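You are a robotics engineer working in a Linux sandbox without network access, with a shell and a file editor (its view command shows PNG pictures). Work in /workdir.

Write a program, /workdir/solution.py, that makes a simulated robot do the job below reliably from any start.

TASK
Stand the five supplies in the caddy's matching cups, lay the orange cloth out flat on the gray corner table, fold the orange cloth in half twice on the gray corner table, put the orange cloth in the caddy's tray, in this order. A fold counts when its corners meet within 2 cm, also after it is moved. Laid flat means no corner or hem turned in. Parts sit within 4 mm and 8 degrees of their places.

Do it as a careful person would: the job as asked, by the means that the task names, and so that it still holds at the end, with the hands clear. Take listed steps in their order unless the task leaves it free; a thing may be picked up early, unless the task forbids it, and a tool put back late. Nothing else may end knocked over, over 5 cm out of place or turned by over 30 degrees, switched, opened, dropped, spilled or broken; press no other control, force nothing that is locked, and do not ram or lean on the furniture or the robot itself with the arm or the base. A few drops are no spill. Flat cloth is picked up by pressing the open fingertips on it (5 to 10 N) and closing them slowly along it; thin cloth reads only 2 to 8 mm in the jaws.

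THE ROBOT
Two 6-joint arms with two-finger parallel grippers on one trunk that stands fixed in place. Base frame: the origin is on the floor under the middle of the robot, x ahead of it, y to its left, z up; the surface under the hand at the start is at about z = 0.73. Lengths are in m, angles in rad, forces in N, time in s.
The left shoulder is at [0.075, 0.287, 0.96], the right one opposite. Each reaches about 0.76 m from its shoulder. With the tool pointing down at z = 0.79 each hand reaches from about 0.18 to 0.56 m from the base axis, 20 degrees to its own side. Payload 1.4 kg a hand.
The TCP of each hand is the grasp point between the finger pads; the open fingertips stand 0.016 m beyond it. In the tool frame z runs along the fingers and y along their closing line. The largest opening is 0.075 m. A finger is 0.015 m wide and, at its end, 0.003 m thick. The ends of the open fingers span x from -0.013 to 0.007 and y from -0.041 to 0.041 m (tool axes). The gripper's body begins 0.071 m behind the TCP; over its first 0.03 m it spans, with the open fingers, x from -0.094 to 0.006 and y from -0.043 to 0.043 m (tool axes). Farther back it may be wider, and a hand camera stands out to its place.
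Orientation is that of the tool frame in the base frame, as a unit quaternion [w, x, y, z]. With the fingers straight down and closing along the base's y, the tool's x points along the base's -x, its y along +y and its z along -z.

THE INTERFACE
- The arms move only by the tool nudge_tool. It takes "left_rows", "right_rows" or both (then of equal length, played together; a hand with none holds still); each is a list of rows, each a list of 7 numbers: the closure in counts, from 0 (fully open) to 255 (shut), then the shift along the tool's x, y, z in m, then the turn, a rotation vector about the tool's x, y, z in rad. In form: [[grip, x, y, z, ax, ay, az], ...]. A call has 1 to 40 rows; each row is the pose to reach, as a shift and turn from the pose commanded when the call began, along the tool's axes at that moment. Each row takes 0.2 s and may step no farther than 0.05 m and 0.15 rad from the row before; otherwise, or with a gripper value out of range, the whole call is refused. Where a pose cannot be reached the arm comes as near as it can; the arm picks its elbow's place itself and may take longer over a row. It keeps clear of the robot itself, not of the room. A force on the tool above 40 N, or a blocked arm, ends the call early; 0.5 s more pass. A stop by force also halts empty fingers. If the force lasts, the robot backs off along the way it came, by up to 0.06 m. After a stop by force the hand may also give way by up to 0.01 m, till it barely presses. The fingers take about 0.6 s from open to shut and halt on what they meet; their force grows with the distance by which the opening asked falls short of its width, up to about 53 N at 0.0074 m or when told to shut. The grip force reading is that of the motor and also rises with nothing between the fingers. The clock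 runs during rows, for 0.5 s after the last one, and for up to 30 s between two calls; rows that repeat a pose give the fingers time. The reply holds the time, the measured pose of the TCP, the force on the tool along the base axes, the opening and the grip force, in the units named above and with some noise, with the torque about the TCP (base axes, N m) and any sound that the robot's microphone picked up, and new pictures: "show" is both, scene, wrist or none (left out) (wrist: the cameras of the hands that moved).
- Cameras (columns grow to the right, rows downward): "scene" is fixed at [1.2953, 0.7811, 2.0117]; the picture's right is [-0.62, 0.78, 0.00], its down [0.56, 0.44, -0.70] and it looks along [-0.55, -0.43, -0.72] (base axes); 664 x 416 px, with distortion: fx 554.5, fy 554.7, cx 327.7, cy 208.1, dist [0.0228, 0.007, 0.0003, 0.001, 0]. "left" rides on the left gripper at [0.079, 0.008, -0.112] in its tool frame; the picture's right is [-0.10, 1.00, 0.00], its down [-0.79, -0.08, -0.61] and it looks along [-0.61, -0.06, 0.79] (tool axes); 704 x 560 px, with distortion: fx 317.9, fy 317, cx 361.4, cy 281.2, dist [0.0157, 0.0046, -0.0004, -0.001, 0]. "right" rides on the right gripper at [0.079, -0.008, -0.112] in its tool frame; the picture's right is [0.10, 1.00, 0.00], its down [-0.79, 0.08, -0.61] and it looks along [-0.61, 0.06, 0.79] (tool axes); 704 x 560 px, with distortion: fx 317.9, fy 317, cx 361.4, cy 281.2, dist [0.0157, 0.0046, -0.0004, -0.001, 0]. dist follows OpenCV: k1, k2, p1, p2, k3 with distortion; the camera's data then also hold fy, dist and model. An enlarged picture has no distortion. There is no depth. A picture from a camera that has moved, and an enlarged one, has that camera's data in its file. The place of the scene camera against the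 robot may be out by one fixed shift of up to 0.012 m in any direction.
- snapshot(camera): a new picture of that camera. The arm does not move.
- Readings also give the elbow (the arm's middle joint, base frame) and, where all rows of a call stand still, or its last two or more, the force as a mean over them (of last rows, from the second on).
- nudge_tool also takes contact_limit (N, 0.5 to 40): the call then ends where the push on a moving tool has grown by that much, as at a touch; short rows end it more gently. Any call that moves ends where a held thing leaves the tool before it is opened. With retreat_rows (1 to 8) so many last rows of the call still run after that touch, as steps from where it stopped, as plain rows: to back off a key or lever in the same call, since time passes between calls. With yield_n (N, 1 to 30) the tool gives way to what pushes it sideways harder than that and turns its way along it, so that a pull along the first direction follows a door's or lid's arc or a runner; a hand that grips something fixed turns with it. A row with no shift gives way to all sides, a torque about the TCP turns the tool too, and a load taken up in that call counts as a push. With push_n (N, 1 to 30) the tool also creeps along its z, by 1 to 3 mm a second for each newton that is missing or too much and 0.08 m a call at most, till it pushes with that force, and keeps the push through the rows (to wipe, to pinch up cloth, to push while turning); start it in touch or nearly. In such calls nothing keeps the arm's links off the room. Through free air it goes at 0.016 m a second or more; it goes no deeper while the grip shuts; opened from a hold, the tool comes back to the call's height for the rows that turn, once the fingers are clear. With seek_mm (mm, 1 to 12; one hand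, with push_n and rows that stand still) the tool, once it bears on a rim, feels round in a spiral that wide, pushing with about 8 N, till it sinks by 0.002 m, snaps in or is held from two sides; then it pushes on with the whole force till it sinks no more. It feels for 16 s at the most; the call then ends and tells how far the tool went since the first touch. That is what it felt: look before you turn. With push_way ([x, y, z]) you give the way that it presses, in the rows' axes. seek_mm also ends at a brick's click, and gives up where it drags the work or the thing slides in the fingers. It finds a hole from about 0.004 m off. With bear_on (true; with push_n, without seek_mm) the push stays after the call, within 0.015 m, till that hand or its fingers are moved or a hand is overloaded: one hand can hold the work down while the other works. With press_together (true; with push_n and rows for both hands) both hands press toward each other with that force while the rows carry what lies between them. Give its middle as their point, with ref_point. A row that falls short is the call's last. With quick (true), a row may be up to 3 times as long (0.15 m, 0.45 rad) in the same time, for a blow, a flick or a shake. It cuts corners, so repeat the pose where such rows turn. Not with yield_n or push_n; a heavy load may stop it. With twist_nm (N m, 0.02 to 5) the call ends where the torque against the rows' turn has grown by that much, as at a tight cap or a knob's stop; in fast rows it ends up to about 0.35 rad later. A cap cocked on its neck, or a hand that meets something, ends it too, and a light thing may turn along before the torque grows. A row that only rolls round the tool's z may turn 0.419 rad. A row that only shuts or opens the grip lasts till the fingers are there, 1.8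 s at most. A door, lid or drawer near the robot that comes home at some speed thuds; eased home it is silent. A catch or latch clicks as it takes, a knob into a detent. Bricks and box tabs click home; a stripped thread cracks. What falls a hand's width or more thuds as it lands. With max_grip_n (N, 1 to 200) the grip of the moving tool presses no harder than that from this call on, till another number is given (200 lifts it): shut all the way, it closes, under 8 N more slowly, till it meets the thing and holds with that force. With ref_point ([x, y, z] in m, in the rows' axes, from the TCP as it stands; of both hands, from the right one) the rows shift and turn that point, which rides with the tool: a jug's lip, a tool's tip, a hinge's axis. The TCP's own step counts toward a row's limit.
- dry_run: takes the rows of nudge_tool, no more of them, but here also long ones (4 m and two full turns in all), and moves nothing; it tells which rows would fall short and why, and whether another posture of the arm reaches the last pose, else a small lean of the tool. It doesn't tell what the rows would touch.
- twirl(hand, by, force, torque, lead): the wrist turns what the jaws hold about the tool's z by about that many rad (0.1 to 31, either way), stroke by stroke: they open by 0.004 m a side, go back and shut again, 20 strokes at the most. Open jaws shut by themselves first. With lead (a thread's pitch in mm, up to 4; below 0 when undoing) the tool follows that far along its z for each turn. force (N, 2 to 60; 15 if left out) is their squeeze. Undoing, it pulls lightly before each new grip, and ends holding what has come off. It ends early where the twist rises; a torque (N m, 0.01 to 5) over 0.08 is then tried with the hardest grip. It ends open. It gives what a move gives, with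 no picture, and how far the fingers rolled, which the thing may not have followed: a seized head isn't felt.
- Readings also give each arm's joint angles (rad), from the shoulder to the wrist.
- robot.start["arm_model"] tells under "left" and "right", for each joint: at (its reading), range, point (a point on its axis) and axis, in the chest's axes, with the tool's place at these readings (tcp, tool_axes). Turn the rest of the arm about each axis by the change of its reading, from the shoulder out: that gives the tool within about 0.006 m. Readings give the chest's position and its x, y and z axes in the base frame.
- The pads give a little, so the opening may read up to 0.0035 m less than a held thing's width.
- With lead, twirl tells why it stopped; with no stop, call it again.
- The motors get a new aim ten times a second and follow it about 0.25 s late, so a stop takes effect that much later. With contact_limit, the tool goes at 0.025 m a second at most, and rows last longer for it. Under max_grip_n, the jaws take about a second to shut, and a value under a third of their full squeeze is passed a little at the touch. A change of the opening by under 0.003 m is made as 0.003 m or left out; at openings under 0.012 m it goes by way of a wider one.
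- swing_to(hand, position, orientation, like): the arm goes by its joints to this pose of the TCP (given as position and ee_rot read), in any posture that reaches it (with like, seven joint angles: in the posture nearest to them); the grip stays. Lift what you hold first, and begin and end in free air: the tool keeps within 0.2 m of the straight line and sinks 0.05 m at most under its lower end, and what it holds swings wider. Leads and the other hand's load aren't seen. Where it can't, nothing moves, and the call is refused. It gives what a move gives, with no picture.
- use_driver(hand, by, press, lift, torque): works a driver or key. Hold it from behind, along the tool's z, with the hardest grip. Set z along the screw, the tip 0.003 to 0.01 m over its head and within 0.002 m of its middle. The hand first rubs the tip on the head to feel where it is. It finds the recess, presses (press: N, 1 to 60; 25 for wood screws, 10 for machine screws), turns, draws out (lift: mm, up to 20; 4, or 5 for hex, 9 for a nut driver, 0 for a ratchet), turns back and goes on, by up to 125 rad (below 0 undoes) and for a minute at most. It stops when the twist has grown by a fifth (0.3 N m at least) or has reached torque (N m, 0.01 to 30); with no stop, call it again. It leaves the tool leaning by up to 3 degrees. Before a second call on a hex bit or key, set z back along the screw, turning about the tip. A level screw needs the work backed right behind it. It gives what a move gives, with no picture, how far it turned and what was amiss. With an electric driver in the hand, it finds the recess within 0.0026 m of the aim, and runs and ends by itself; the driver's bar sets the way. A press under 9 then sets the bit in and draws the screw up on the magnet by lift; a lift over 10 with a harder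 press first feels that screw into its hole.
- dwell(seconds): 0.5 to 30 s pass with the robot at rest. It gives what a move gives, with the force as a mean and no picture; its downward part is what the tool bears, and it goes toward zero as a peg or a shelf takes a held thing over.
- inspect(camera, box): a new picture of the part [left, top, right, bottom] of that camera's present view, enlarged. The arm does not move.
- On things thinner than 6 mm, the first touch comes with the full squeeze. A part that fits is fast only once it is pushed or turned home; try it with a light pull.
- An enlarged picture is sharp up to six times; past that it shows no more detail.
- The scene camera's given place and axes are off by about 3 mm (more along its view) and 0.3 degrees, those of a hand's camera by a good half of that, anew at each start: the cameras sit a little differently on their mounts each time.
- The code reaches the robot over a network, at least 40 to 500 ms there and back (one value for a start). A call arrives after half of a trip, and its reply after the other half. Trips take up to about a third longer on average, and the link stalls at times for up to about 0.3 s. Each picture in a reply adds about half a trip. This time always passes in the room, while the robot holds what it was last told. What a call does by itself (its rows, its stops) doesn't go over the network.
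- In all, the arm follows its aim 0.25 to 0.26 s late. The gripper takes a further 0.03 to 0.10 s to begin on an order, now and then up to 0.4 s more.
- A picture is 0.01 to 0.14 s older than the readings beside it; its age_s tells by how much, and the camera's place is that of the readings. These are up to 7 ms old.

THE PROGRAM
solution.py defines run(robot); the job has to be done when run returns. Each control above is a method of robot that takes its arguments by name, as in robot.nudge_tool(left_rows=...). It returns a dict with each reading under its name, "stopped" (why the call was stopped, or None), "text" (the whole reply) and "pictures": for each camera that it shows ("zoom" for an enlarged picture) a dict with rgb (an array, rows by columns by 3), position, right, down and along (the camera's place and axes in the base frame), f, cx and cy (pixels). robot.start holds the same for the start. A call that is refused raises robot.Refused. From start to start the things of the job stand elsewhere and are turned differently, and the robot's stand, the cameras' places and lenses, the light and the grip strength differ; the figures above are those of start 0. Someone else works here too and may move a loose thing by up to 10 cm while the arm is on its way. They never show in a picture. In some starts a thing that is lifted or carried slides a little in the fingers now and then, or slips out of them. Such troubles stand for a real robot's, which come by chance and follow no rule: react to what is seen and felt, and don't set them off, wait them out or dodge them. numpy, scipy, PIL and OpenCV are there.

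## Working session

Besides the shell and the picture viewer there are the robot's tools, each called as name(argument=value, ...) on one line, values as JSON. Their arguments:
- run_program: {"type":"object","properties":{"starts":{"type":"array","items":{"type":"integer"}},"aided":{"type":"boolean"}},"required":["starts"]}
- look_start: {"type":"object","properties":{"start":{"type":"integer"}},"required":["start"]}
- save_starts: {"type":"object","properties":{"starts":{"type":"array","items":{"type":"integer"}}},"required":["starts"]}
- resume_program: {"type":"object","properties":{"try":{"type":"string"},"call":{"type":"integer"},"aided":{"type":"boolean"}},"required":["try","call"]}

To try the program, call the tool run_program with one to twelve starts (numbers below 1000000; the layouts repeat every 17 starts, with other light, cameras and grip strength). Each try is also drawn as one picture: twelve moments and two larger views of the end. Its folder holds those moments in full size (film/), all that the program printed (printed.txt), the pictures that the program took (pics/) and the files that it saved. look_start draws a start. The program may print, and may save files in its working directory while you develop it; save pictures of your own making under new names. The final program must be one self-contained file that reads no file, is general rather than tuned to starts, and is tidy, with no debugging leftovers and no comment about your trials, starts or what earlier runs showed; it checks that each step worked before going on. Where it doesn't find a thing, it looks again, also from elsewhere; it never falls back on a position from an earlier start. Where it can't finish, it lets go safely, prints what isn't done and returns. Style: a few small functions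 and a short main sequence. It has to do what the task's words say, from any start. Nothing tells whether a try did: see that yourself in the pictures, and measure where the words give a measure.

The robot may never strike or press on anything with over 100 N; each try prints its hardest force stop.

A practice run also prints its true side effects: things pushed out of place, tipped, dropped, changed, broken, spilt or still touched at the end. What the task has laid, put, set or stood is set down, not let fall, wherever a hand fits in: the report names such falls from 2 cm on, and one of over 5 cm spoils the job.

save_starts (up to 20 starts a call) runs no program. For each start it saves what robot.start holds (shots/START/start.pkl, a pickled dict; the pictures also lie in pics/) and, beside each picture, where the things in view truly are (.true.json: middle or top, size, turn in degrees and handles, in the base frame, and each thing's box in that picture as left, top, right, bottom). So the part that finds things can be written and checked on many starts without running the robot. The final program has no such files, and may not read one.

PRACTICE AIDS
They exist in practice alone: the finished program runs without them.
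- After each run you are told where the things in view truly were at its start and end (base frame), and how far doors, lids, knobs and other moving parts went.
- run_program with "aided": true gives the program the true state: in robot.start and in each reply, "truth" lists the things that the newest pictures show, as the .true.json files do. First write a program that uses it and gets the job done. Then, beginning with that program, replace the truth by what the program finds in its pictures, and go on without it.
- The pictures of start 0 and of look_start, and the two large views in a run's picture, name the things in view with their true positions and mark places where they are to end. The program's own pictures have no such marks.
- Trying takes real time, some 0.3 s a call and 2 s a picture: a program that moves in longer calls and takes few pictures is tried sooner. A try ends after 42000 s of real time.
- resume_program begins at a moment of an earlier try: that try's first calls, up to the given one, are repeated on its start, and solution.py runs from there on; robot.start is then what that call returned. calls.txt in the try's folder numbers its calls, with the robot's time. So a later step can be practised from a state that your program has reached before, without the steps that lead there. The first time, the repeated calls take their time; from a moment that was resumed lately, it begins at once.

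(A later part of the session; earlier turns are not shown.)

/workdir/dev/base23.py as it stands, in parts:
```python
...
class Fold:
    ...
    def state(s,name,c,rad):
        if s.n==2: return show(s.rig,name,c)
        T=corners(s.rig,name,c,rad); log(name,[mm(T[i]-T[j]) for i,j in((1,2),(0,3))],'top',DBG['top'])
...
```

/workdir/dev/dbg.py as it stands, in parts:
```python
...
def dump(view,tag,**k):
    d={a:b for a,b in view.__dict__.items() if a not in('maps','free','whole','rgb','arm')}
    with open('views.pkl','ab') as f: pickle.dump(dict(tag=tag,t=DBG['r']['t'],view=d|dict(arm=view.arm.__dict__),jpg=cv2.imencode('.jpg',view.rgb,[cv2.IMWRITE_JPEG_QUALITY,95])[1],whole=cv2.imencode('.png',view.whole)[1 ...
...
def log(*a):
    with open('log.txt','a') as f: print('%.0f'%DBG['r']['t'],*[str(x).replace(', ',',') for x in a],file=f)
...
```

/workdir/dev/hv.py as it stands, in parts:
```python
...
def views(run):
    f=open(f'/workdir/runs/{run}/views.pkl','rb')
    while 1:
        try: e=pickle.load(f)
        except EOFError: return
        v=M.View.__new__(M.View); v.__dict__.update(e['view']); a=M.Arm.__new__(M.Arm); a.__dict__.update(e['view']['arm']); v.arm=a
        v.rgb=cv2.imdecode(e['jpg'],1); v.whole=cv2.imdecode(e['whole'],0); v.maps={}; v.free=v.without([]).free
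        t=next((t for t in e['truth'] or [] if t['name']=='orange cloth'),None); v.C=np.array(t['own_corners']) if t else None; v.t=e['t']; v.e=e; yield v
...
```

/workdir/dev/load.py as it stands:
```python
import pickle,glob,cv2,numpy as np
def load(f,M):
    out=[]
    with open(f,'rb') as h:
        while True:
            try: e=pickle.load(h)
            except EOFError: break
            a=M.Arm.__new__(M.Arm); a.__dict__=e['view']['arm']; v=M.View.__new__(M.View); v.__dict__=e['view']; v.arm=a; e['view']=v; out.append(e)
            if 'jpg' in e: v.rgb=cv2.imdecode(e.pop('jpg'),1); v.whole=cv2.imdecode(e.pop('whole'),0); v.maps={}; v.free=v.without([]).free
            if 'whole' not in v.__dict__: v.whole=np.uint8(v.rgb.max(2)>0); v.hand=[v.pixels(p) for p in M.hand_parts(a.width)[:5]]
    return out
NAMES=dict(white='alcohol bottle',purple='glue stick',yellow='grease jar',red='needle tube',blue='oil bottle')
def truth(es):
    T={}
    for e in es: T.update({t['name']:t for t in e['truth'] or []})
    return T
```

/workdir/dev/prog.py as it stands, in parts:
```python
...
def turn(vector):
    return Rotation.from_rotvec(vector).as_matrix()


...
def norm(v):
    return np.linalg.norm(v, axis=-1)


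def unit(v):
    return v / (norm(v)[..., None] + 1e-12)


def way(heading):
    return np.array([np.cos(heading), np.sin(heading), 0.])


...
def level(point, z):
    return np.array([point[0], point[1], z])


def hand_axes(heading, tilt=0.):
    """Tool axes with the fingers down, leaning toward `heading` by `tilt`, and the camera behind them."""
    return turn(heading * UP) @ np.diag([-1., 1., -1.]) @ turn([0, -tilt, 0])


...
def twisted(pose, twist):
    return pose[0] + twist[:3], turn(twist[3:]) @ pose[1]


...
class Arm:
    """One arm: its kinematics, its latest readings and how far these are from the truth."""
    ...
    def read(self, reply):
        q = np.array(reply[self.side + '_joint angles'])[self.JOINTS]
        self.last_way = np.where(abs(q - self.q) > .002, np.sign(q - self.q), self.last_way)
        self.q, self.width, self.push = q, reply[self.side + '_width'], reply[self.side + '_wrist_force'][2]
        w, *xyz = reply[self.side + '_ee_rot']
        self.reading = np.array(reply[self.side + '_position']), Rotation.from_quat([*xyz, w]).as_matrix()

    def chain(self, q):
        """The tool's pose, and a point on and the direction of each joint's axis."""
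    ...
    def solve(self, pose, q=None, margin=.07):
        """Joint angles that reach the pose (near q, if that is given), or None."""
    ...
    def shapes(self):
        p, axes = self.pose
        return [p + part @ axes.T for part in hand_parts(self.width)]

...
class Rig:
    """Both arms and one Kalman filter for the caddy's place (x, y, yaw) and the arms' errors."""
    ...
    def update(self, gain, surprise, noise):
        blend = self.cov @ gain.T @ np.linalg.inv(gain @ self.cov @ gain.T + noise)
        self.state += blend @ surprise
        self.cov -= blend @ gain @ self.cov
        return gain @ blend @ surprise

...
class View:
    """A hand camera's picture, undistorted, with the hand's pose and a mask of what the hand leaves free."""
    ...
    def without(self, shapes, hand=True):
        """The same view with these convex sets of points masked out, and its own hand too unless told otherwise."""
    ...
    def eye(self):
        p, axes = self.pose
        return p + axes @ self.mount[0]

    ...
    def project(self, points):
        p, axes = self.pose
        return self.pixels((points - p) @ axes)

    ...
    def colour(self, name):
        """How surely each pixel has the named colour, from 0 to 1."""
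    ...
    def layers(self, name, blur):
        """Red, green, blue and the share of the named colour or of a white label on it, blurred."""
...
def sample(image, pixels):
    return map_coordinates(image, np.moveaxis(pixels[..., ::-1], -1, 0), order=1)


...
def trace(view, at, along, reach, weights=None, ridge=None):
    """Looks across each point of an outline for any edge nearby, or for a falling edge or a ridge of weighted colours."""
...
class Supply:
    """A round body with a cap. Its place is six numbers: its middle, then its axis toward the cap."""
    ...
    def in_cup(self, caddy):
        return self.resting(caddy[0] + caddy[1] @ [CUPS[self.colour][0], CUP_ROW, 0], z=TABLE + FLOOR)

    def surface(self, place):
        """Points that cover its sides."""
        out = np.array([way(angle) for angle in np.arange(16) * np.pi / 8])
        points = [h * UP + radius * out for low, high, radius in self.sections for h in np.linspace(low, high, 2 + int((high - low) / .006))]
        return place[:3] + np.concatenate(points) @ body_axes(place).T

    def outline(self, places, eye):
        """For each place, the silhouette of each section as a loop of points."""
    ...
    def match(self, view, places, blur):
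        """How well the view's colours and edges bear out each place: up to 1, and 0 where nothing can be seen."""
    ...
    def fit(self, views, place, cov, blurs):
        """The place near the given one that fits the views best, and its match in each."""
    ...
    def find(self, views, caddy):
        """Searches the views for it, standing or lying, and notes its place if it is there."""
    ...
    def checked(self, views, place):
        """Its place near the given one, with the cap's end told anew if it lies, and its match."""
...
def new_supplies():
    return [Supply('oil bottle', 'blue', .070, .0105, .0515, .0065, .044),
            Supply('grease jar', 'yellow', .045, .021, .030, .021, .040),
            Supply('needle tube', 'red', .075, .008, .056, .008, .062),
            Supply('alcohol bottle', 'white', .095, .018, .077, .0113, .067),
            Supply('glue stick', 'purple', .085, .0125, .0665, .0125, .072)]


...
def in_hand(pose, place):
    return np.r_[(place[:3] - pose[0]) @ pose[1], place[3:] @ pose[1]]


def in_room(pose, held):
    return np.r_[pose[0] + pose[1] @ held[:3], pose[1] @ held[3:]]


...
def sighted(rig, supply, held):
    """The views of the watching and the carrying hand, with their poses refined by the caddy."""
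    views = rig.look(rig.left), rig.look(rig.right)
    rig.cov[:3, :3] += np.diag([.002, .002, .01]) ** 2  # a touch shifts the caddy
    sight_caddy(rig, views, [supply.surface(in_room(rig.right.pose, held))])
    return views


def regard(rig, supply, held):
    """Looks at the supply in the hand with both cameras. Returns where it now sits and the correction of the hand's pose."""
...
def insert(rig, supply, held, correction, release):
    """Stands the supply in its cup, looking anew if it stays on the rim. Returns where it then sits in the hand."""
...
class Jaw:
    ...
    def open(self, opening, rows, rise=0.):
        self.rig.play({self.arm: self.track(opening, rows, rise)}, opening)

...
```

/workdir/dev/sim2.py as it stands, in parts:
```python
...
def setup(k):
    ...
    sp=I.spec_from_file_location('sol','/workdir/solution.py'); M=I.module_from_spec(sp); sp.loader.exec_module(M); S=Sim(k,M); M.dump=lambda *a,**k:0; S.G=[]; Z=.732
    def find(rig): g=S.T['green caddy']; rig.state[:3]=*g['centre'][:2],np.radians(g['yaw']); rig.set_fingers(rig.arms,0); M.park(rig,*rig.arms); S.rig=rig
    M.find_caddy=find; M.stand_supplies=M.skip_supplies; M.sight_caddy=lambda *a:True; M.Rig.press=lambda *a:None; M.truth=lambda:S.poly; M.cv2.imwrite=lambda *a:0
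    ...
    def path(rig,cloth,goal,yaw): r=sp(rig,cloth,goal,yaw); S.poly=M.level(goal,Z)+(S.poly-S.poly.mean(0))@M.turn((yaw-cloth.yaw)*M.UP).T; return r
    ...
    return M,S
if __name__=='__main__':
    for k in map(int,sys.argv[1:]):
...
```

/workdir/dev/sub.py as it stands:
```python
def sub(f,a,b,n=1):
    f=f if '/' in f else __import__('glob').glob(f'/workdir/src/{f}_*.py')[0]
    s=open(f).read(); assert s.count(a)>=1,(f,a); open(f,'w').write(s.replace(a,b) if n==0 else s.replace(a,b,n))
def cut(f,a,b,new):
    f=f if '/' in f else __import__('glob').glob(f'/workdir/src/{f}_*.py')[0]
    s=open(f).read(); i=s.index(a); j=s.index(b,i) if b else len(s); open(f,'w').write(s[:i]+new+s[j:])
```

View /workdir/dev/s1.png

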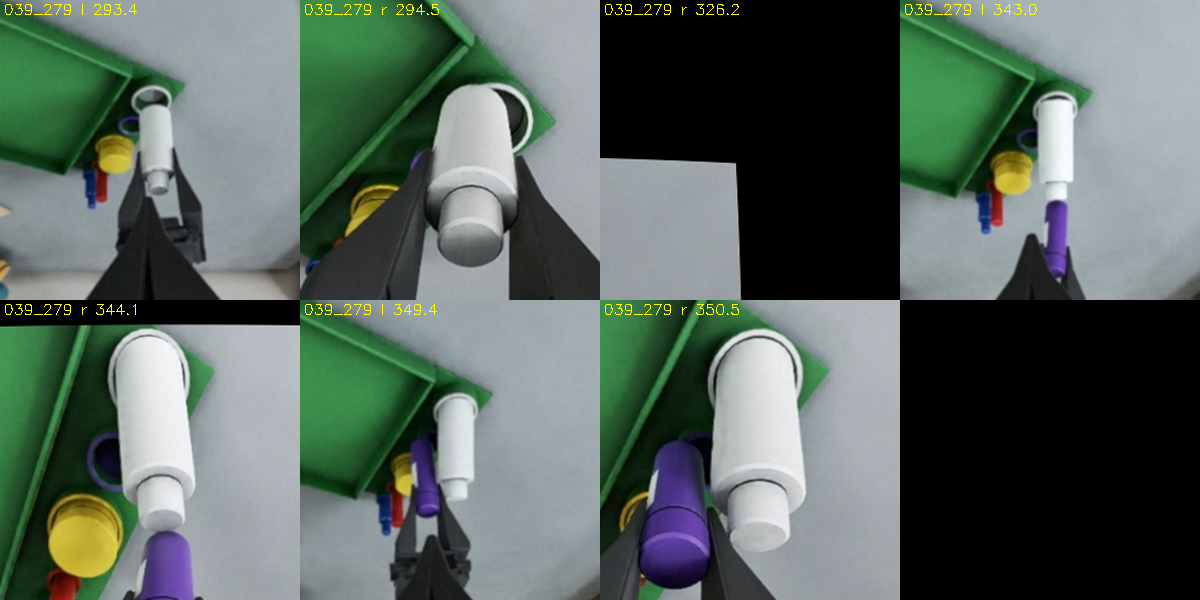

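```bash
cd /workdir && cat > dev/y5.py <<'E'
import re,glob,numpy as np
rows=[]
for d in sorted(glob.glob('runs/039_*')+glob.glob('runs/01[89]_*')):
    try: L=open(d+'/log.txt').read().split('\n'); T=open(d+'/trace.txt').read().split('\n')
    except: continue
    tr=[(float(l.split()[1]),re.search(r'\| r \[[^]]*\] q\[([^]]*)\]',l)) for l in T if l]
    col=''
    for l in L:
        if ' regard ' in l: col=l.split()[2]
        if ' enter ' in l:
            t=float(l.split()[0]); q=[np.fromstring(m.group(1),sep=' ') for tt,m in tr if m and tt<=t+.5][-1]
            rows.append((q[2],q[3],q[5],d[5:],col,len(l.split())-2,'True' in l))
for r in sorted(rows): print('%.2f %.2f %5.2f %s %s %d %s'%r) if r[0]<1.15 or r[5]>12 else 0
print(len(rows))
import sys; sys.path.insert(0,'dev'); import prog as M
from load import *
T=truth(load('runs/039_start206/views.pkl',M)); print(T['alcohol bottle']); print(truth(load('runs/039_start242/views.pkl',M)[:14])['alcohol bottle'])
E
python dev/y5.py; ls runs | grep -E "^01[5-9]"
```

```text
0.46 1.29 -1.18 019_start4 red 24 True
0.47 1.28 -1.36 019_start4 purple 4 True
0.48 1.44 -1.03 039_start306 white 7 True
0.48 1.51  1.02 039_start279 white 4 True
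0.51 1.26 -1.18 039_start242 red 5 True
0.52 1.42 -0.34 039_start306 purple 5 True
0.56 1.32  1.83 018_start4 blue 4 True
0.58 1.19 -1.40 039_start407 red 26 True
0.59 1.29  1.81 039_start242 blue 31 True
0.60 1.04  0.80 039_start407 yellow 4 True
0.60 1.14  1.01 039_start242 yellow 4 True
0.60 1.38  1.64 039_start261 purple 28 True
0.63 1.19 -1.18 018_start4 red 5 True
0.69 1.03  0.74 018_start4 yellow 7 True
0.71 1.14  1.83 039_start407 purple 4 True
0.74 1.29  1.35 018_start1 white 10 True
0.77 1.10  1.63 039_start407 blue 7 True
0.78 1.25  0.43 039_start279 blue 5 True
0.78 1.26  1.24 018_start1 purple 11 True
0.79 0.96  0.74 019_start4 yellow 9 True
0.83 1.03 -0.22 018_start1 blue 9 True
0.88 1.22 -1.66 018_start1 red 6 True
0.90 1.16 -0.59 039_start298 white 7 False
0.93 1.12 -0.59 039_start298 white 5 True
0.95 0.80  0.08 019_start4 blue 4 True
0.95 1.18 -0.66 039_start298 purple 21 True
0.97 1.11  0.54 039_start298 purple 9 True
0.97 1.17 -0.72 039_start261 red 5 True
1.01 0.96  0.07 039_start261 yellow 5 True
1.04 1.08 -0.43 039_start350 white 7 True
1.05 0.70 -0.57 039_start261 white 11 True
1.06 1.20  0.56 019_start25 white 5 True
1.08 0.59 -0.12 019_start4 white 14 True
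1.08 1.17 -1.45 039_start279 red 9 True
1.10 0.88 -0.84 018_start1 yellow 10 True
1.10 1.08  0.18 039_start261 blue 6 True
1.12 0.99  0.62 039_start279 yellow 4 True
1.18 1.02  0.57 039_start331 white 13 True
1.39 0.96  0.92 039_start370 red 15 True
1.56 0.86  0.82 039_start224 red 17 True
1.68 0.96 -1.54 039_start224 red 41 False
1.69 0.94 -1.56 039_start224 red 40 False
1.70 0.93 -1.58 039_start224 red 37 False
1.75 0.75 -1.54 039_start224 yellow 14 True
85
{'name': 'alcohol bottle', 'centre': [0.32, -0.617, 0.783], 'size': [0.036, 0.036, 0.095], 'yaw': 25.0, 'tilt': 0, 'foot_top_z': [0.736, 0.831]}
{'name': 'alcohol bottle', 'centre': [0.362, -0.584, 0.748], 'size': [0.036, 0.036, 0.095], 'yaw': 0.0, 'tilt': 90, 'foot_top_z': [0.726, 0.769]}
015_start1
015_start17
015_start22
015_start4
015_start51
015_start67
015_start71
015_start8
016_start1
016_start4
016_start51
016_start67
016_start8
017_start1
017_start104
017_start153
017_start171
017_start195
017_start4
017_start53
017_start79
017_start8
017_start98
018_start1
018_start102
018_start106
018_start122
018_start126
018_start141
018_start165
018_start183
018_start189
018_start4
019_start109
019_start117
019_start25
019_start4
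019_start51
019_start56
019_start61
019_start69
019_start72
019_start81
019_start87
019_start97
```

```bash
cd /workdir && cat > dev/ds.py <<'E'
"""builds dev/ds.pkl: survey, take and regard cases with truth"""
import sys; sys.path.insert(0,'/workdir/dev')
import prog as M, numpy as np, re, pickle, glob, cv2, ast
from load import NAMES
def raw(f):
    out=[]
    with open(f,'rb') as h:
        while True:
            try: out.append(pickle.load(h))
            except EOFError: return out
cases=[]
for d in sorted(sum([glob.glob(p) for p in sys.argv[2:]],[])):
    try: es=raw(d+'/views.pkl'); L=open(d+'/log.txt').read().split('\n')
    except Exception as e: L=[]
    es=[e for e in es if e['tag']=='look' and 'jpg' in e and 'arms' in e]
    if not es: continue
    T={}
    for e in es: T.update({t['name']:t for t in e['truth'] or []}); e['T']=dict(T)
    before=lambda t:max(j for j,e in enumerate(es) if e['t']<=t+.6); last=0; held=None
    for l in L:
        w=l.split()
        if len(w)<3: continue
        t=float(w[0])
        if w[1]=='survey':
            i=before(t); j=i
            while j>0 and es[j-1]['t']>last+.6 and es[j-1]['view']['arm']['side']=='right' and i-j<11: j-=1
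            if last==0: j=[k for k,e in enumerate(es) if e['view']['arm']['side']=='right'][4]
            cases.append(dict(kind='survey',run=d[5:],t=t,es=es[j:i+1],T=es[i]['T'],want=re.findall(r"'(\w+)'",l)))
        if w[1]=='take':
            i=before(t); c=re.findall(r"'(\w+)'",l)[0]; m=re.search(r'\[.*\]',l); held=m and ast.literal_eval(m.group())
            cases.append(dict(kind='take',run=d[5:],t=t,es=[es[i]],T=es[i]['T'],colour=c,ok=bool(m)))
        if w[1]=='regard':
            i=before(t); cases.append(dict(kind='regard',run=d[5:],t=t,es=es[i-1:i+1],T=es[i]['T'],colour=w[2],held=held,angle=float(w[4])))
        last=t
pickle.dump(cases,open(sys.argv[1],'wb'))
import collections; print(collections.Counter(c['kind'] for c in cases),collections.Counter(c['run'] for c in cases))
E
python dev/ds.py dev/ds.pkl 'runs/039_*' 'runs/018_start1' runs/018_start4 runs/019_start4 runs/019_start25; ls -la dev/ds.pkl; python - <<'E'
import sys; sys.path.insert(0,'/workdir/dev')
import prog as M, numpy as np, pickle
st=pickle.load(open('/workdir/shots/0/start.pkl','rb')); a=M.Arm('right',st,np.zeros(12))
(p,ax),P,Ln=a.chain(a.zero); print(((P-p)@ax).round(3), P.round(3))
for r,t in (.45,0),(.48,0),(.5,0),(.5,.15),(.52,.15),(.5,.3),(.55,.3),(.57,.3),(.57,.45),(.6,.45),(.6,.6),(.63,.6):
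    pose=M.level(a.shoulder+r*M.way(.4),.8),M.hand_axes(.4,t); q=a.solve(pose,margin=0); print(r,t,q if q is None else q[2:4].round(2),round(M.norm(pose[0]-.22*pose[1][:,2]-a.points[1]),3),round(M.norm(pose[0]-.2*pose[1][:,2]-a.shoulder),3))
E
```

```text
Counter({'take': 128, 'regard': 101, 'survey': 38}) Counter({'039_start298': 41, '039_start224': 37, '039_start331': 33, '019_start4': 17, '039_start306': 15, '039_start407': 15, '019_start25': 14, '039_start261': 14, '039_start350': 14, '039_start370': 14, '018_start1': 12, '039_start388': 12, '039_start279': 11, '018_start4': 9, '039_start242': 9})
-rw-r--r-- 1 agent agent 54251919 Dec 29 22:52 dev/ds.pkl
[[ 0.191  0.173  0.089]
 [ 0.175  0.161  0.048]
 [ 0.16   0.146 -0.215]
 [-0.044 -0.001 -0.24 ]
 [-0.076 -0.023 -0.166]
 [-0.044  0.    -0.131]] [[ 0.06  -0.3    0.919]
 [ 0.076 -0.312  0.96 ]
 [ 0.092 -0.323  1.223]
 [ 0.295 -0.471  1.249]
 [ 0.327 -0.494  1.176]
 [ 0.295 -0.471  1.14 ]]
0.45 0 [0.99 1.12] 0.444 0.457
0.48 0 [0.55 1.33] 0.474 0.487
0.5 0 None 0.494 0.506
0.5 0.15 [0.82 1.05] 0.461 0.477
0.52 0.15 [0.42 1.26] 0.481 0.496
0.5 0.3 [1.2  0.72] 0.428 0.447
0.55 0.3 [0.61 1.01] 0.478 0.496
0.57 0.3 None 0.497 0.516
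0.57 0.45 [0.87 0.71] 0.466 0.487
0.6 0.45 None 0.496 0.517
0.6 0.6 [0.94 0.5 ] 0.466 0.489
0.63 0.6 [0.42 0.76] 0.496 0.519
```

```bash
cd /workdir && cat > dev/ev.py <<'E'
"""python dev/ev.py kinds colours [run filter]"""
import sys; sys.path.insert(0,'/workdir/dev')
import prog as M, numpy as np, pickle, cv2, time, copy
from load import NAMES
np.set_printoptions(suppress=True,precision=2,linewidth=200)
mm=lambda v:np.round(np.array(v)*1e3).astype(int).tolist()
def arm(d): a=M.Arm.__new__(M.Arm); a.__dict__=dict(d); return a
def view(e,a=None):
    v=M.View.__new__(M.View); v.__dict__=dict(e['view']); v.arm=a or arm(e['view']['arm'])
    v.rgb=cv2.imdecode(e['jpg'],1); v.whole=cv2.imdecode(e['whole'],0); v.maps={}; v.free=v.without([]).free; return v
def rig_of(e):
    r=M.Rig.__new__(M.Rig); r.state=e['state'].copy(); r.cov=e['cov'].copy(); r.slots=dict(left=slice(3,15),right=slice(15,27)); r.supplies=M.new_supplies(); r.soft=np.zeros((0,3))
    r.left,r.right=r.arms=[arm(a) for a in e['arms']]
    for a in r.arms: a.errors=r.state[r.slots[a.side]]
    for s,d in zip(r.supplies,e['done']): s.done=bool(d)
    return r
def true_place(c,s,rig):
    """in the filter's frame, by the caddy"""
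    t=c['T'][s.name]; k=c['T']['green caddy']; p=np.array(t['centre'])+M.level(rig.state[:2]-k['centre'][:2],0)
    return np.r_[p,M.way(np.radians(t['yaw'])) if t['tilt']>60 else M.UP]
def sup(rig,colour): return next(s for s in rig.supplies if s.colour==colour)
def cases(kind,colours='',run=''):
    return [c for c in pickle.load(open('/workdir/dev/ds.pkl','rb')) if c['kind']==kind and run in c['run'] and c.get('colour',colours or 'x')[0] in (colours or 'wpyrbx')]
def held_of(c): a=np.radians(c['angle']); return np.r_[np.array(c['held'])*1e-3,-np.sin(a),0,-np.cos(a)]
def draw(v,s,place,r=85,label=''):
    k=300/(2*r); c=np.clip(v.project(place[None,:3])[0].astype(int),0,[703,559]); im=cv2.resize(cv2.copyMakeBorder(v.rgb,200,200,200,200,0)[c[1]+200-r:c[1]+200+r,c[0]+200-r:c[0]+200+r],(300,300),interpolation=cv2.INTER_CUBIC)
    for p in v.project(s.outline(place[None],v.eye)).reshape(-1,2): cv2.circle(im,tuple(((p-c+r+.5)*k-.5).round().astype(int)),1,(255,0,255),-1)
    cv2.putText(im,label,(3,14),0,.5,(255,255,0)); return im
def sheet(tiles,n):
    while len(tiles)%n: tiles.append(tiles[0]*0)
    cv2.imwrite('/workdir/dev/s1.png',np.vstack([np.hstack(tiles[i:i+n]) for i in range(0,len(tiles),n)])[...,::-1])
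def takes(colours,run=''):
    rng=np.random.default_rng(0); out={}
    for c in cases('take',colours,run):
        rig=rig_of(c['es'][0]); s=sup(rig,c['colour']); v=view(c['es'][0],rig.right); P=true_place(c,s,rig)
        if M.norm(v.project(P[None,:3])[0]-[350,380])>90 or 15<c['T'][s.name]['tilt']<60: continue
        p,m=s.checked([v],P+np.r_[rng.normal(0,.003,2),0,0,0,0]); away=P+np.r_[.06*M.way(rng.uniform(0,6.3)),0,0,0]; _,m0=s.checked([v],away)
        e=p[:3]-P[:3]; out.setdefault(s.colour,[]).append((round(m[0],2),round(m0[0],2),mm(M.norm(e)),int(np.degrees(np.arccos(np.clip(p[3:]@P[3:],-1,1)))),c['run'][3:]+':%d'%c['t']))
    for k,o in out.items(): print(k,len(o),'low',[(float(x[0]),x[4]) for x in sorted(o)[:4]],'neg',sorted(float(x[1]) for x in o)[-4:],'err',[x[2:] for x in o if x[2]>7 or x[3]>10])
def regards(colours,run=''):
    out={}
    for c in cases('regard',colours,run):
        if c['held'] is None: continue
        rig=rig_of(c['es'][1]); s=sup(rig,c['colour'])
        if c['T'][s.name]['tilt']>45: continue
        vs=dict(left=view(c['es'][0],rig.left),right=view(c['es'][1],rig.right)); rig.look=lambda a:vs[a.side]
        held,cor=M.regard(rig,s,held_of(c)); place=M.in_room(M.twisted(rig.right.pose,cor),held)
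        k=c['T']['green caddy']; C=(M.level(k['centre'],M.TABLE),M.turn(np.radians(k['yaw'])*M.UP)); e=place[:3]-s.in_cup(rig.caddy)[:3]-(c['T'][s.name]['centre']-s.in_cup(C)[:3])
        out.setdefault(s.colour,[]).append((*mm(e),int(round(np.degrees(np.arccos(place[5]))-c['T'][s.name]['tilt'])),c['run'][3:]+':%d'%c['t']))
    for k,o in out.items(): E=np.array([x[:4] for x in o]); print(k,len(o),'mean',E.mean(0),'sd',E.std(0),[x for x in o if max(map(abs,x[:4]))>3])
def surveys(colours,run=''):
    for c in cases('survey','',run):
        rig=rig_of(c['es'][-1]); vs=[view(e) for e in c['es'][:4]]; row=[]
        for col in c['want']:
            if col[0] not in colours: continue
            s=sup(rig,col); P=true_place(c,s,rig)
            if P[1]>-.3 and c['t']>100: continue
            s.find(vs,rig.caddy); e=None if s.place is None else (mm(M.norm(s.place[:3]-P[:3])),int(np.degrees(np.arccos(np.clip(s.place[3:]@P[3:],-1,1)))))
            row.append(col[0]+('' if e and e[0]<12 and e[1]<12 else str(e)))
        if row: print(c['run'],int(c['t']),len(c['es']),*row,end=' | ',flush=True)
if __name__=='__main__':
    for k in sys.argv[1]:
        t=time.time(); dict(t=takes,r=regards,s=surveys)[k](*sys.argv[2:]); print('(%.0fs)'%(time.time()-t))
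E
export OMP_NUM_THREADS=1; (python dev/ev.py t wpyrb > /tmp/t.txt 2>&1; python dev/ev.py s w >> /tmp/t.txt 2>&1) & python dev/ev.py r wpyrb; wait; cat /tmp/t.txt
```

```text
blue 19 mean [ 0.47 -0.58  0.47  0.16] sd [1.14 2.21 2.06 1.14] [(1, -8, -6, 2, '_start224:614'), (0, -4, -1, -4, '_start331:491')]
yellow 19 mean [ 0.05  0.53  0.95 -0.42] sd [0.69 1.14 0.51 2.37] [(-1, -2, 2, -10, '_start1:175')]
red 23 mean [-0.7   0.65  1.57  2.  ] sd [1.23 1.76 4.05 4.03] [(-2, 3, -16, 3, '_start224:791'), (0, -3, 1, 4, '_start242:264'), (-4, 1, 9, 15, '_start306:250'), (-4, 5, 3, 14, '_start350:253')]
white 19 mean [ 0.32  0.89 -2.58  1.37] sd [1.84 2.61 4.   2.92] [(2, -1, -4, 0, '_start1:293'), (-4, 2, -8, -1, '_start25:198'), (3, 4, -1, 4, '_start4:346'), (0, -2, -4, 0, '_start261:386'), (-4, 5, -17, 12, '_start279:289'), (2, -5, -2, 4, '_start298:383'), (1, 5, -1, 1, '_start298:422'), (2, 2, -4, 1, '_start298:445'), (1, 4, 0, 1, '_start350:478')]
purple 20 mean [-0.3  0.4  1.2  0.6] sd [0.95 2.01 1.12 0.97] [(3, -7, -2, 4, '_start4:437')]
(220s)
(1s)
018_start1 83 4 w | 018_start4 72 4 w(6, 91) | 019_start25 75 4 w | 019_start4 74 4 w(5, 90) | 039_start224 84 4 w(3, 90) | 039_start242 74 4 w(8, 91) | 039_start261 72 4 w(2, 90) | 039_start279 72 4 w | 039_start298 71 4 w(9, 88) | 039_start306 73 4 w(19, 86) | 039_start331 80 4 w | 039_start331 148 2 wNone | 039_start350 78 4 w(7, 91) | 039_start370 70 4 w | 039_start388 79 4 w | 039_start407 83 4 w | 039_start407 384 4 w | 039_start407 434 4 w(834, 94) | (51s)
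```

```bash
cd /workdir && python - <<'E'
import sys; sys.path.insert(0,'dev')
from sub import *
f='/workdir/dev/ev.py'
sub(f,"M.way(np.radians(t['yaw']))","M.way(np.radians(t['yaw']+90))")
sub(f,"if M.norm(v.project(P[None,:3])[0]-[350,380])>90 or","if M.norm(v.eye-P[:3])>.3 or M.norm((v.pose[0]-P[:3])[:2])>.12 or not M.sample(v.free,v.project(P[None,:3]))[0] or")
E
export OMP_NUM_THREADS=1; python dev/ev.py t wpyrb | cut -c1-900; cat > dev/y6.py <<'E'
from ev import *
tiles=[]
for run,t in ('279',289),('start25',198),('224',791),('306',250),('350',253),('start4',437):
    for c in cases('regard','',run):
        if abs(c['t']-t)<1.1:
            rig=rig_of(c['es'][1]); s=sup(rig,c['colour']); vs=dict(left=view(c['es'][0],rig.left),right=view(c['es'][1],rig.right)); rig.look=lambda a:vs[a.side]
            held,cor=M.regard(rig,s,held_of(c)); P=M.in_room(vs['right'].pose,held)
            tiles+=[draw(vs['left'],s,P,60,run),draw(vs['right'],s,P,130,str(c['angle']))]
sheet(tiles,4)
E
python dev/y6.py
```

```text
blue 23 low [(0.76, '_start407:126'), (0.83, '_start224:653'), (0.85, '_start306:112'), (0.86, '_start1:104')] neg [0.22, 0.25, 0.54, 0.61] err [(4, 177, '_start25:283'), (4, 174, '_start25:319'), (3, 178, '_start224:547'), (2, 174, '_start224:593'), (4, 178, '_start331:429'), (4, 175, '_start331:475'), (5, 178, '_start370:337'), (2, 177, '_start370:378'), (10, 1, '_start388:112')]
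yellow 25 low [(0.86, '_start224:1446'), (0.97, '_start298:152'), (0.98, '_start224:132'), (1.04, '_start298:1127')] neg [-0.06, 0.01, 0.07, 1.07] err [(9, 1, '_start25:94'), (9, 0, '_start306:179'), (10, 1, '_start331:126'), (8, 0, '_start407:196')]
red 20 low [(0.93, '_start331:823'), (1.06, '_start331:1041'), (1.08, '_start331:1007'), (1.1, '_start331:636')] neg [-0.03, -0.03, -0.01, -0.01] err []
white 29 low [(0.39, '_start407:351'), (0.45, '_start407:399'), (0.64, '_start261:423'), (0.73, '_start298:412')] neg [0.28, 0.28, 0.32, 0.55] err [(7, 179, '_start4:281'), (5, 179, '_start4:260'), (0, 179, '_start4:297'), (8, 178, '_start242:326'), (3, 177, '_start242:368'), (2, 179, '_start261:332'), (5, 177, '_start261:372'), (7, 178, '_start306:370'), (5, 177, '_start306:415')]
purple 23 low [(0.74, '_start298:606'), (0.83, '_start407:509'), (0.87, '_start331:883'), (0.89, '_start331:721')] neg [-0.04, -0.0, 0.0, 0.03] err [(9, 2, '_start306:298'), (8, 0, '_start407:456')]
(65s)
```

View /workdir/dev/s1.png

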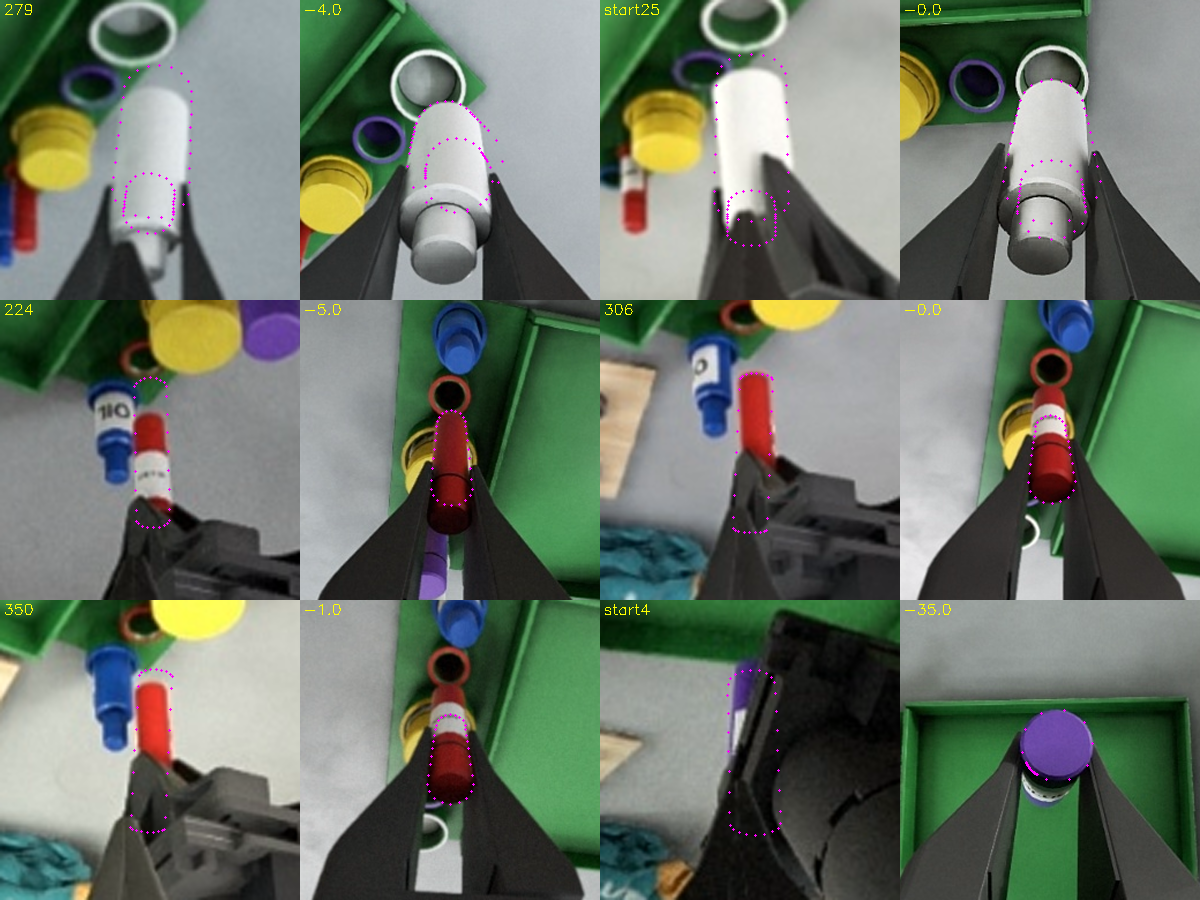

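```bash
cd /workdir && cat > dev/y7.py <<'E'
from ev import *
tiles=[]
C=cases('regard')
for run,t in ('279',289),('start25',198),('224',791),('306',250),('350',253),('start1',175):
    for c in C:
        if run in c['run'] and abs(c['t']-t)<1.1:
            rig=rig_of(c['es'][1]); s=sup(rig,c['colour']); vs=dict(left=view(c['es'][0],rig.left),right=view(c['es'][1],rig.right)); rig.look=lambda a:vs[a.side]
            h0=held_of(c); held,cor=M.regard(rig,s,h0); own,side=vs['right'],vs['left']; P=M.in_room(own.pose,held)
            views=[own.without([],hand=False),side.without(rig.right.shapes())]
            spread=np.kron(np.eye(2),own.pose[1])*[.001,.001,.0015,.02,.015,.02]
            Q,m=s.fit(views,M.in_room(own.pose,h0),spread@spread.T,(3,2,2))
            print(run,'found',mm(held[:3]),[np.array([s.match(v,P[None],b)[0] for v in views]) for b in(6,3,1.5)],'tight',mm(M.in_hand(own.pose,Q)[:3]),[np.array([s.match(v,Q[None],b)[0] for v in views]) for b in(6,3,1.5)])
            tiles+=[draw(own,s,Q,130,str(c['angle']))]; v=copy.copy(views[0]); v.rgb=np.uint8(np.dstack([views[0].layers(s.colour,1.5)[...,3]*255]*3)); tiles+=[draw(v,s,Q,130)]
sheet(tiles,4)
E
python dev/y7.py
```

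```text
279 found [3, -2, 37] [array([0.63, 0.74]), array([0.51, 0.62]), array([0.36, 0.47])] tight [-2, -3, 20] [array([0.5 , 0.46]), array([0.39, 0.42]), array([0.29, 0.38])]
start25 found [-2, 0, 27] [array([0.71, 0.46]), array([0.6, 0.4]), array([0.48, 0.35])] tight [-3, 0, 19] [array([0.59, 0.44]), array([0.51, 0.45]), array([0.35, 0.41])]
224 found [-3, -1, 44] [array([1.29, 0.47]), array([1.18, 0.57]), array([0.98, 0.56])] tight [-1, -1, 23] [array([1.22, 0.36]), array([1.03, 0.44]), array([0.81, 0.42])]
306 found [-6, 2, 21] [array([1.28, 0.5 ]), array([1.18, 0.59]), array([1.03, 0.59])] tight [0, 1, 26] [array([1.15, 0.42]), array([1.06, 0.42]), array([0.85, 0.24])]
350 found [-9, 2, 24] [array([1.2 , 0.54]), array([1.08, 0.59]), array([0.83, 0.55])] tight [0, 0, 24] [array([1.04, 0.39]), array([0.95, 0.36]), array([0.74, 0.19])]
start1 found [4, 2, 17] [array([0.83, 0.3 ]), array([0.76, 0.35]), array([0.62, 0.28])] tight [4, 2, 17] [array([0.82, 0.3 ]), array([0.75, 0.35]), array([0.62, 0.27])]
```

View /workdir/dev/s1.png

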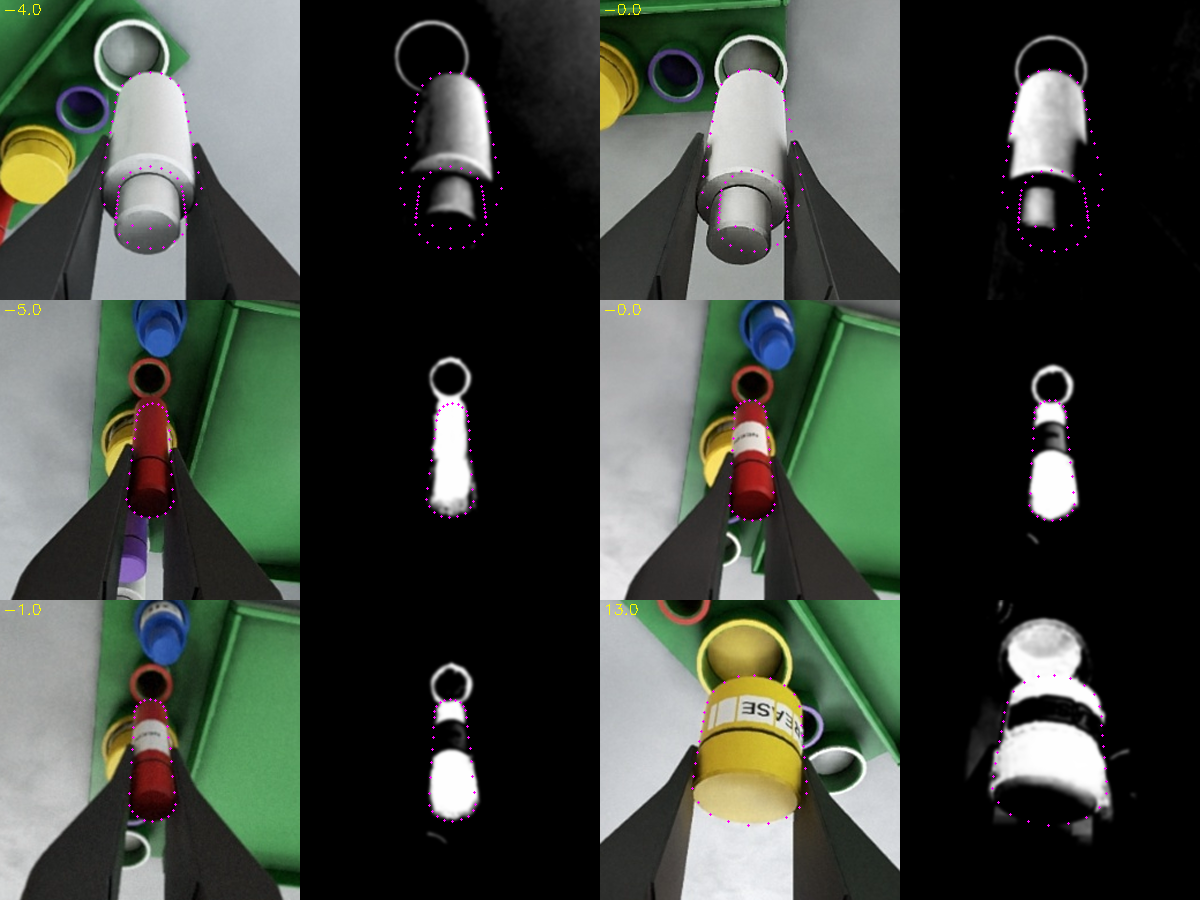

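```bash
cd /workdir && cat > dev/y8.py <<'E'
from ev import *
out=[]
for c in cases('regard'):
    if c['held'] is None: continue
    rig=rig_of(c['es'][1]); s=sup(rig,c['colour'])
    if c['T'][s.name]['tilt']>45: continue
    vs=dict(left=view(c['es'][0],rig.left),right=view(c['es'][1],rig.right)); rig.look=lambda a:vs[a.side]
    side,own=M.sighted(rig,s,held_of(c)); k=c['T']['green caddy']; C=(M.level(k['centre'],M.TABLE),M.turn(np.radians(k['yaw'])*M.UP))
    c.update(state=rig.state.copy(),cor=(side.correction,own.correction),true=s.in_cup(rig.caddy)[:3]+c['T'][s.name]['centre']-s.in_cup(C)[:3]); out.append(c)
pickle.dump(out,open('/workdir/dev/ds_reg.pkl','wb'))
E
cat > dev/y9.py <<'E'
from ev import *
import functools
P={}
def layers(self,name,blur):
    if (name,blur) not in self.maps:
        share=self.colour(name)
        if name!='white':
            share=np.maximum(share,.8*self.colour('white')*cv2.dilate(share,np.ones((41,41),np.uint8)))
        if P.get('close') or P.get('neutral'):
            h,s,v=cv2.split(cv2.cvtColor(cv2.GaussianBlur(self.rgb,(0,0),.7).astype(np.float32)/255,cv2.COLOR_RGB2HSV)); neutral=np.clip((.3-s)/.12,0,1)*np.clip((v-.25)/.1,0,1)*self.free
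            if name!='white' and P.get('close'): share=np.maximum(share,neutral*cv2.morphologyEx(self.colour(name),cv2.MORPH_CLOSE,np.ones((51,51),np.uint8)))
            if name=='white' and P.get('neutral'): share=(1-P['neutral'])*share+P['neutral']*neutral
        rgb=np.float32(self.rgb)
        if P.get('gamma'): rgb=2*np.sqrt(rgb*130)
        self.maps[name,blur]=cv2.GaussianBlur(np.float32(np.dstack([rgb,share])),(0,0),.8*blur)
    return self.maps[name,blur]
def match(self,view,places,blur):
    layers=view.layers(self.colour,blur); loops=view.project(self.outline(places,view.eye))
    along=np.roll(loops,-1,2)-np.roll(loops,1,2); t=M.unit(along)*blur; out=t[...,::-1]*[-1,1]; core=(loops+loops.mean(2,keepdims=True))/2
    get=lambda image,at:cv2.remap(image,np.float32(at).reshape(len(places),-1,2),None,cv2.INTER_LINEAR)
    inner,outer,core,free=get(layers,loops-out),get(layers,loops+out),get(layers,core),get(view.free,loops)
    step=M.norm(inner[...,:3]-outer[...,:3]); c=P.get('c',25)
    tang=M.norm(get(layers,loops-t)[...,:3]-get(layers,loops+t)[...,:3]) if P.get('tang') else 0
    value=P.get('we',.45)*(step-tang)/(step+tang+c)+P.get('wd',.5)*(inner[...,3]-outer[...,3])+P.get('wc',.3)*core[...,3]-P.get('off',.25)
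    weight=M.norm(along).reshape(len(places),-1)**P.get('pow',1)
    if P.get('vis'): return 2*(value*weight*free).sum(1)/((weight*free).sum(1)+P['vis']*weight.sum(1))
    return 2*(value*weight*free).sum(1)/weight.sum(1)
M.View.layers=layers; M.Supply.match=match
def one(c,slip):
    rig=rig_of(c['es'][1]); rig.state[:]=c['state']; s=sup(rig,c['colour']); side,own=view(c['es'][0],rig.left),view(c['es'][1],rig.right); side.correction,own.correction=c['cor']
    M.sighted=lambda *a:(side,own); h=held_of(c)
    if slip:
        rng=np.random.default_rng(int(c['t'])); R=M.turn([0,rng.uniform(-.2,.2),0]); h=np.r_[R@h[:3],R@h[3:]]; h[:3]+=rng.uniform(0,.008)*h[3:]
    held,_=regard(rig,s,h,side,own); place=M.in_room(own.pose,held)
    return (*mm(place[:3]-c['true']),int(round(np.degrees(np.arccos(place[5]))-c['T'][s.name]['tilt'])))
def regard(rig,supply,held,side,own):
    expected=M.in_room(own.pose,held)
    nearer=[points for s in rig.supplies if s.done for points in [s.surface(s.in_cup(rig.caddy))] if M.norm(points.mean(0)-side.eye)<M.norm(expected[:3]-side.eye)]
    views,fits=[own.without([],hand=False),side.without(nearer+rig.right.shapes())],[]
    for wide in P.get('wides',(.6,2.5)):
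        spread=np.kron(np.eye(2),own.pose[1])*[.003*wide,.0015,.005*wide,.06*wide,.015,.06*wide]
        place,matches=supply.fit(views,expected,spread@spread.T,P.get('blurs',(6,4,4,3,2,2))); fits.append((matches.sum()-P.get('pen',.05)*wide,M.in_hand(own.pose,place)))
    return max(fits,key=lambda f:f[0])[1],0
def trial(cs,**p):
    P.clear(); P.update(p); t=time.time(); print(p)
    for slip in 0,1:
        R=[(one(c,slip),c['colour'][0]+c['run'][9:]+':%d'%c['t']) for c in cs]; E=np.array([r[0] for r in R]); bad=[f'{n}{list(e)}'.replace(' ','') for e,n in R if max(abs(e[0]),abs(e[1]),abs(e[2]-1),abs(e[3])/1.5)>4]
        print('  slip',slip,'rms',np.sqrt((E**2).mean(0)),len(bad),*bad[:9],flush=True)
if __name__=='__main__':
    cs=[c for c in pickle.load(open('/workdir/dev/ds_reg.pkl','rb')) if c['angle']>-30]; cs=[c for i,c in enumerate(cs) if c['colour']=='white' or c['colour']=='red' and not(c['t']>800) or i%3==0 and c['t']<700]
    print(len(cs))
    for a in sys.argv[1:]: trial(cs,**eval('dict(%s)'%a))
E
export OMP_NUM_THREADS=1; python dev/y8.py; time (python dev/y9.py "" "pow=0,vis=.1,wc=0,off=0" > /tmp/a.txt & python dev/y9.py "pow=0,vis=.1,wc=0,off=0,we=.8,wd=.3,tang=1,gamma=1,c=15,close=1,neutral=.4" "pow=0,vis=.1,wc=0,off=0,we=1,wd=0,tang=1,gamma=1,c=15" > /tmp/b.txt; wait); cat /tmp/a.txt /tmp/b.txt
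```

```text
44
{}
  slip 0 rms [1.62 1.99 4.34 3.8 ] 8 w1:293[2,-1,-4,0] w25:198[-4,2,-8,-1] r224:791[-2,3,-16,3] w279:289[-4,5,-17,12] w298:422[1,5,-1,1] w298:445[2,2,-4,1] r306:250[-4,1,9,15] r350:253[-4,5,3,14]
  slip 1 rms [1.85 2.08 4.77 5.13] 7 w25:198[-7,2,-18,8] w279:289[-3,5,-18,12] w298:422[1,5,-1,1] w298:445[2,2,-4,1] r306:250[-4,1,9,15] r350:253[-3,4,12,23] r407:279[0,-6,0,7]
{'pow': 0, 'vis': 0.1, 'wc': 0, 'off': 0}
  slip 0 rms [1.31 1.73 1.8  1.46] 2 w298:422[1,5,-1,1] w298:445[2,2,-4,1]
  slip 1 rms [1.09 1.56 2.16 1.85] 3 w298:422[1,5,-1,1] w298:445[2,2,-4,1] r306:250[-3,-1,6,7]
44
{'pow': 0, 'vis': 0.1, 'wc': 0, 'off': 0, 'we': 0.8, 'wd': 0.3, 'tang': 1, 'gamma': 1, 'c': 15, 'close': 1, 'neutral': 0.4}
  slip 0 rms [1.48 1.94 2.42 2.41] 5 w298:422[1,5,-1,1] w298:445[2,2,-4,1] r306:250[-4,0,7,9] r350:253[-2,0,6,9] r370:160[6,-8,-6,7]
  slip 1 rms [1.22 1.48 2.34 2.31] 4 w298:422[1,5,-1,1] w298:445[2,2,-4,1] r306:250[-4,0,7,9] r350:253[-2,0,6,9]
{'pow': 0, 'vis': 0.1, 'wc': 0, 'off': 0, 'we': 1, 'wd': 0, 'tang': 1, 'gamma': 1, 'c': 15}
  slip 0 rms [1.57 1.95 2.44 2.47] 5 w298:422[1,5,-1,1] w298:445[2,2,-4,1] r306:250[-4,0,7,9] r350:253[-2,0,6,9] r370:160[6,-8,-6,7]
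  slip 1 rms [1.24 1.51 2.54 2.73] 5 w298:422[1,5,-1,1] w298:445[2,2,-4,1] r306:250[-4,0,7,9] r350:253[-2,0,6,9] r388:266[-1,2,7,10]
real	1m57.542s
user	3m34.192s
sys	0m8.081s
```

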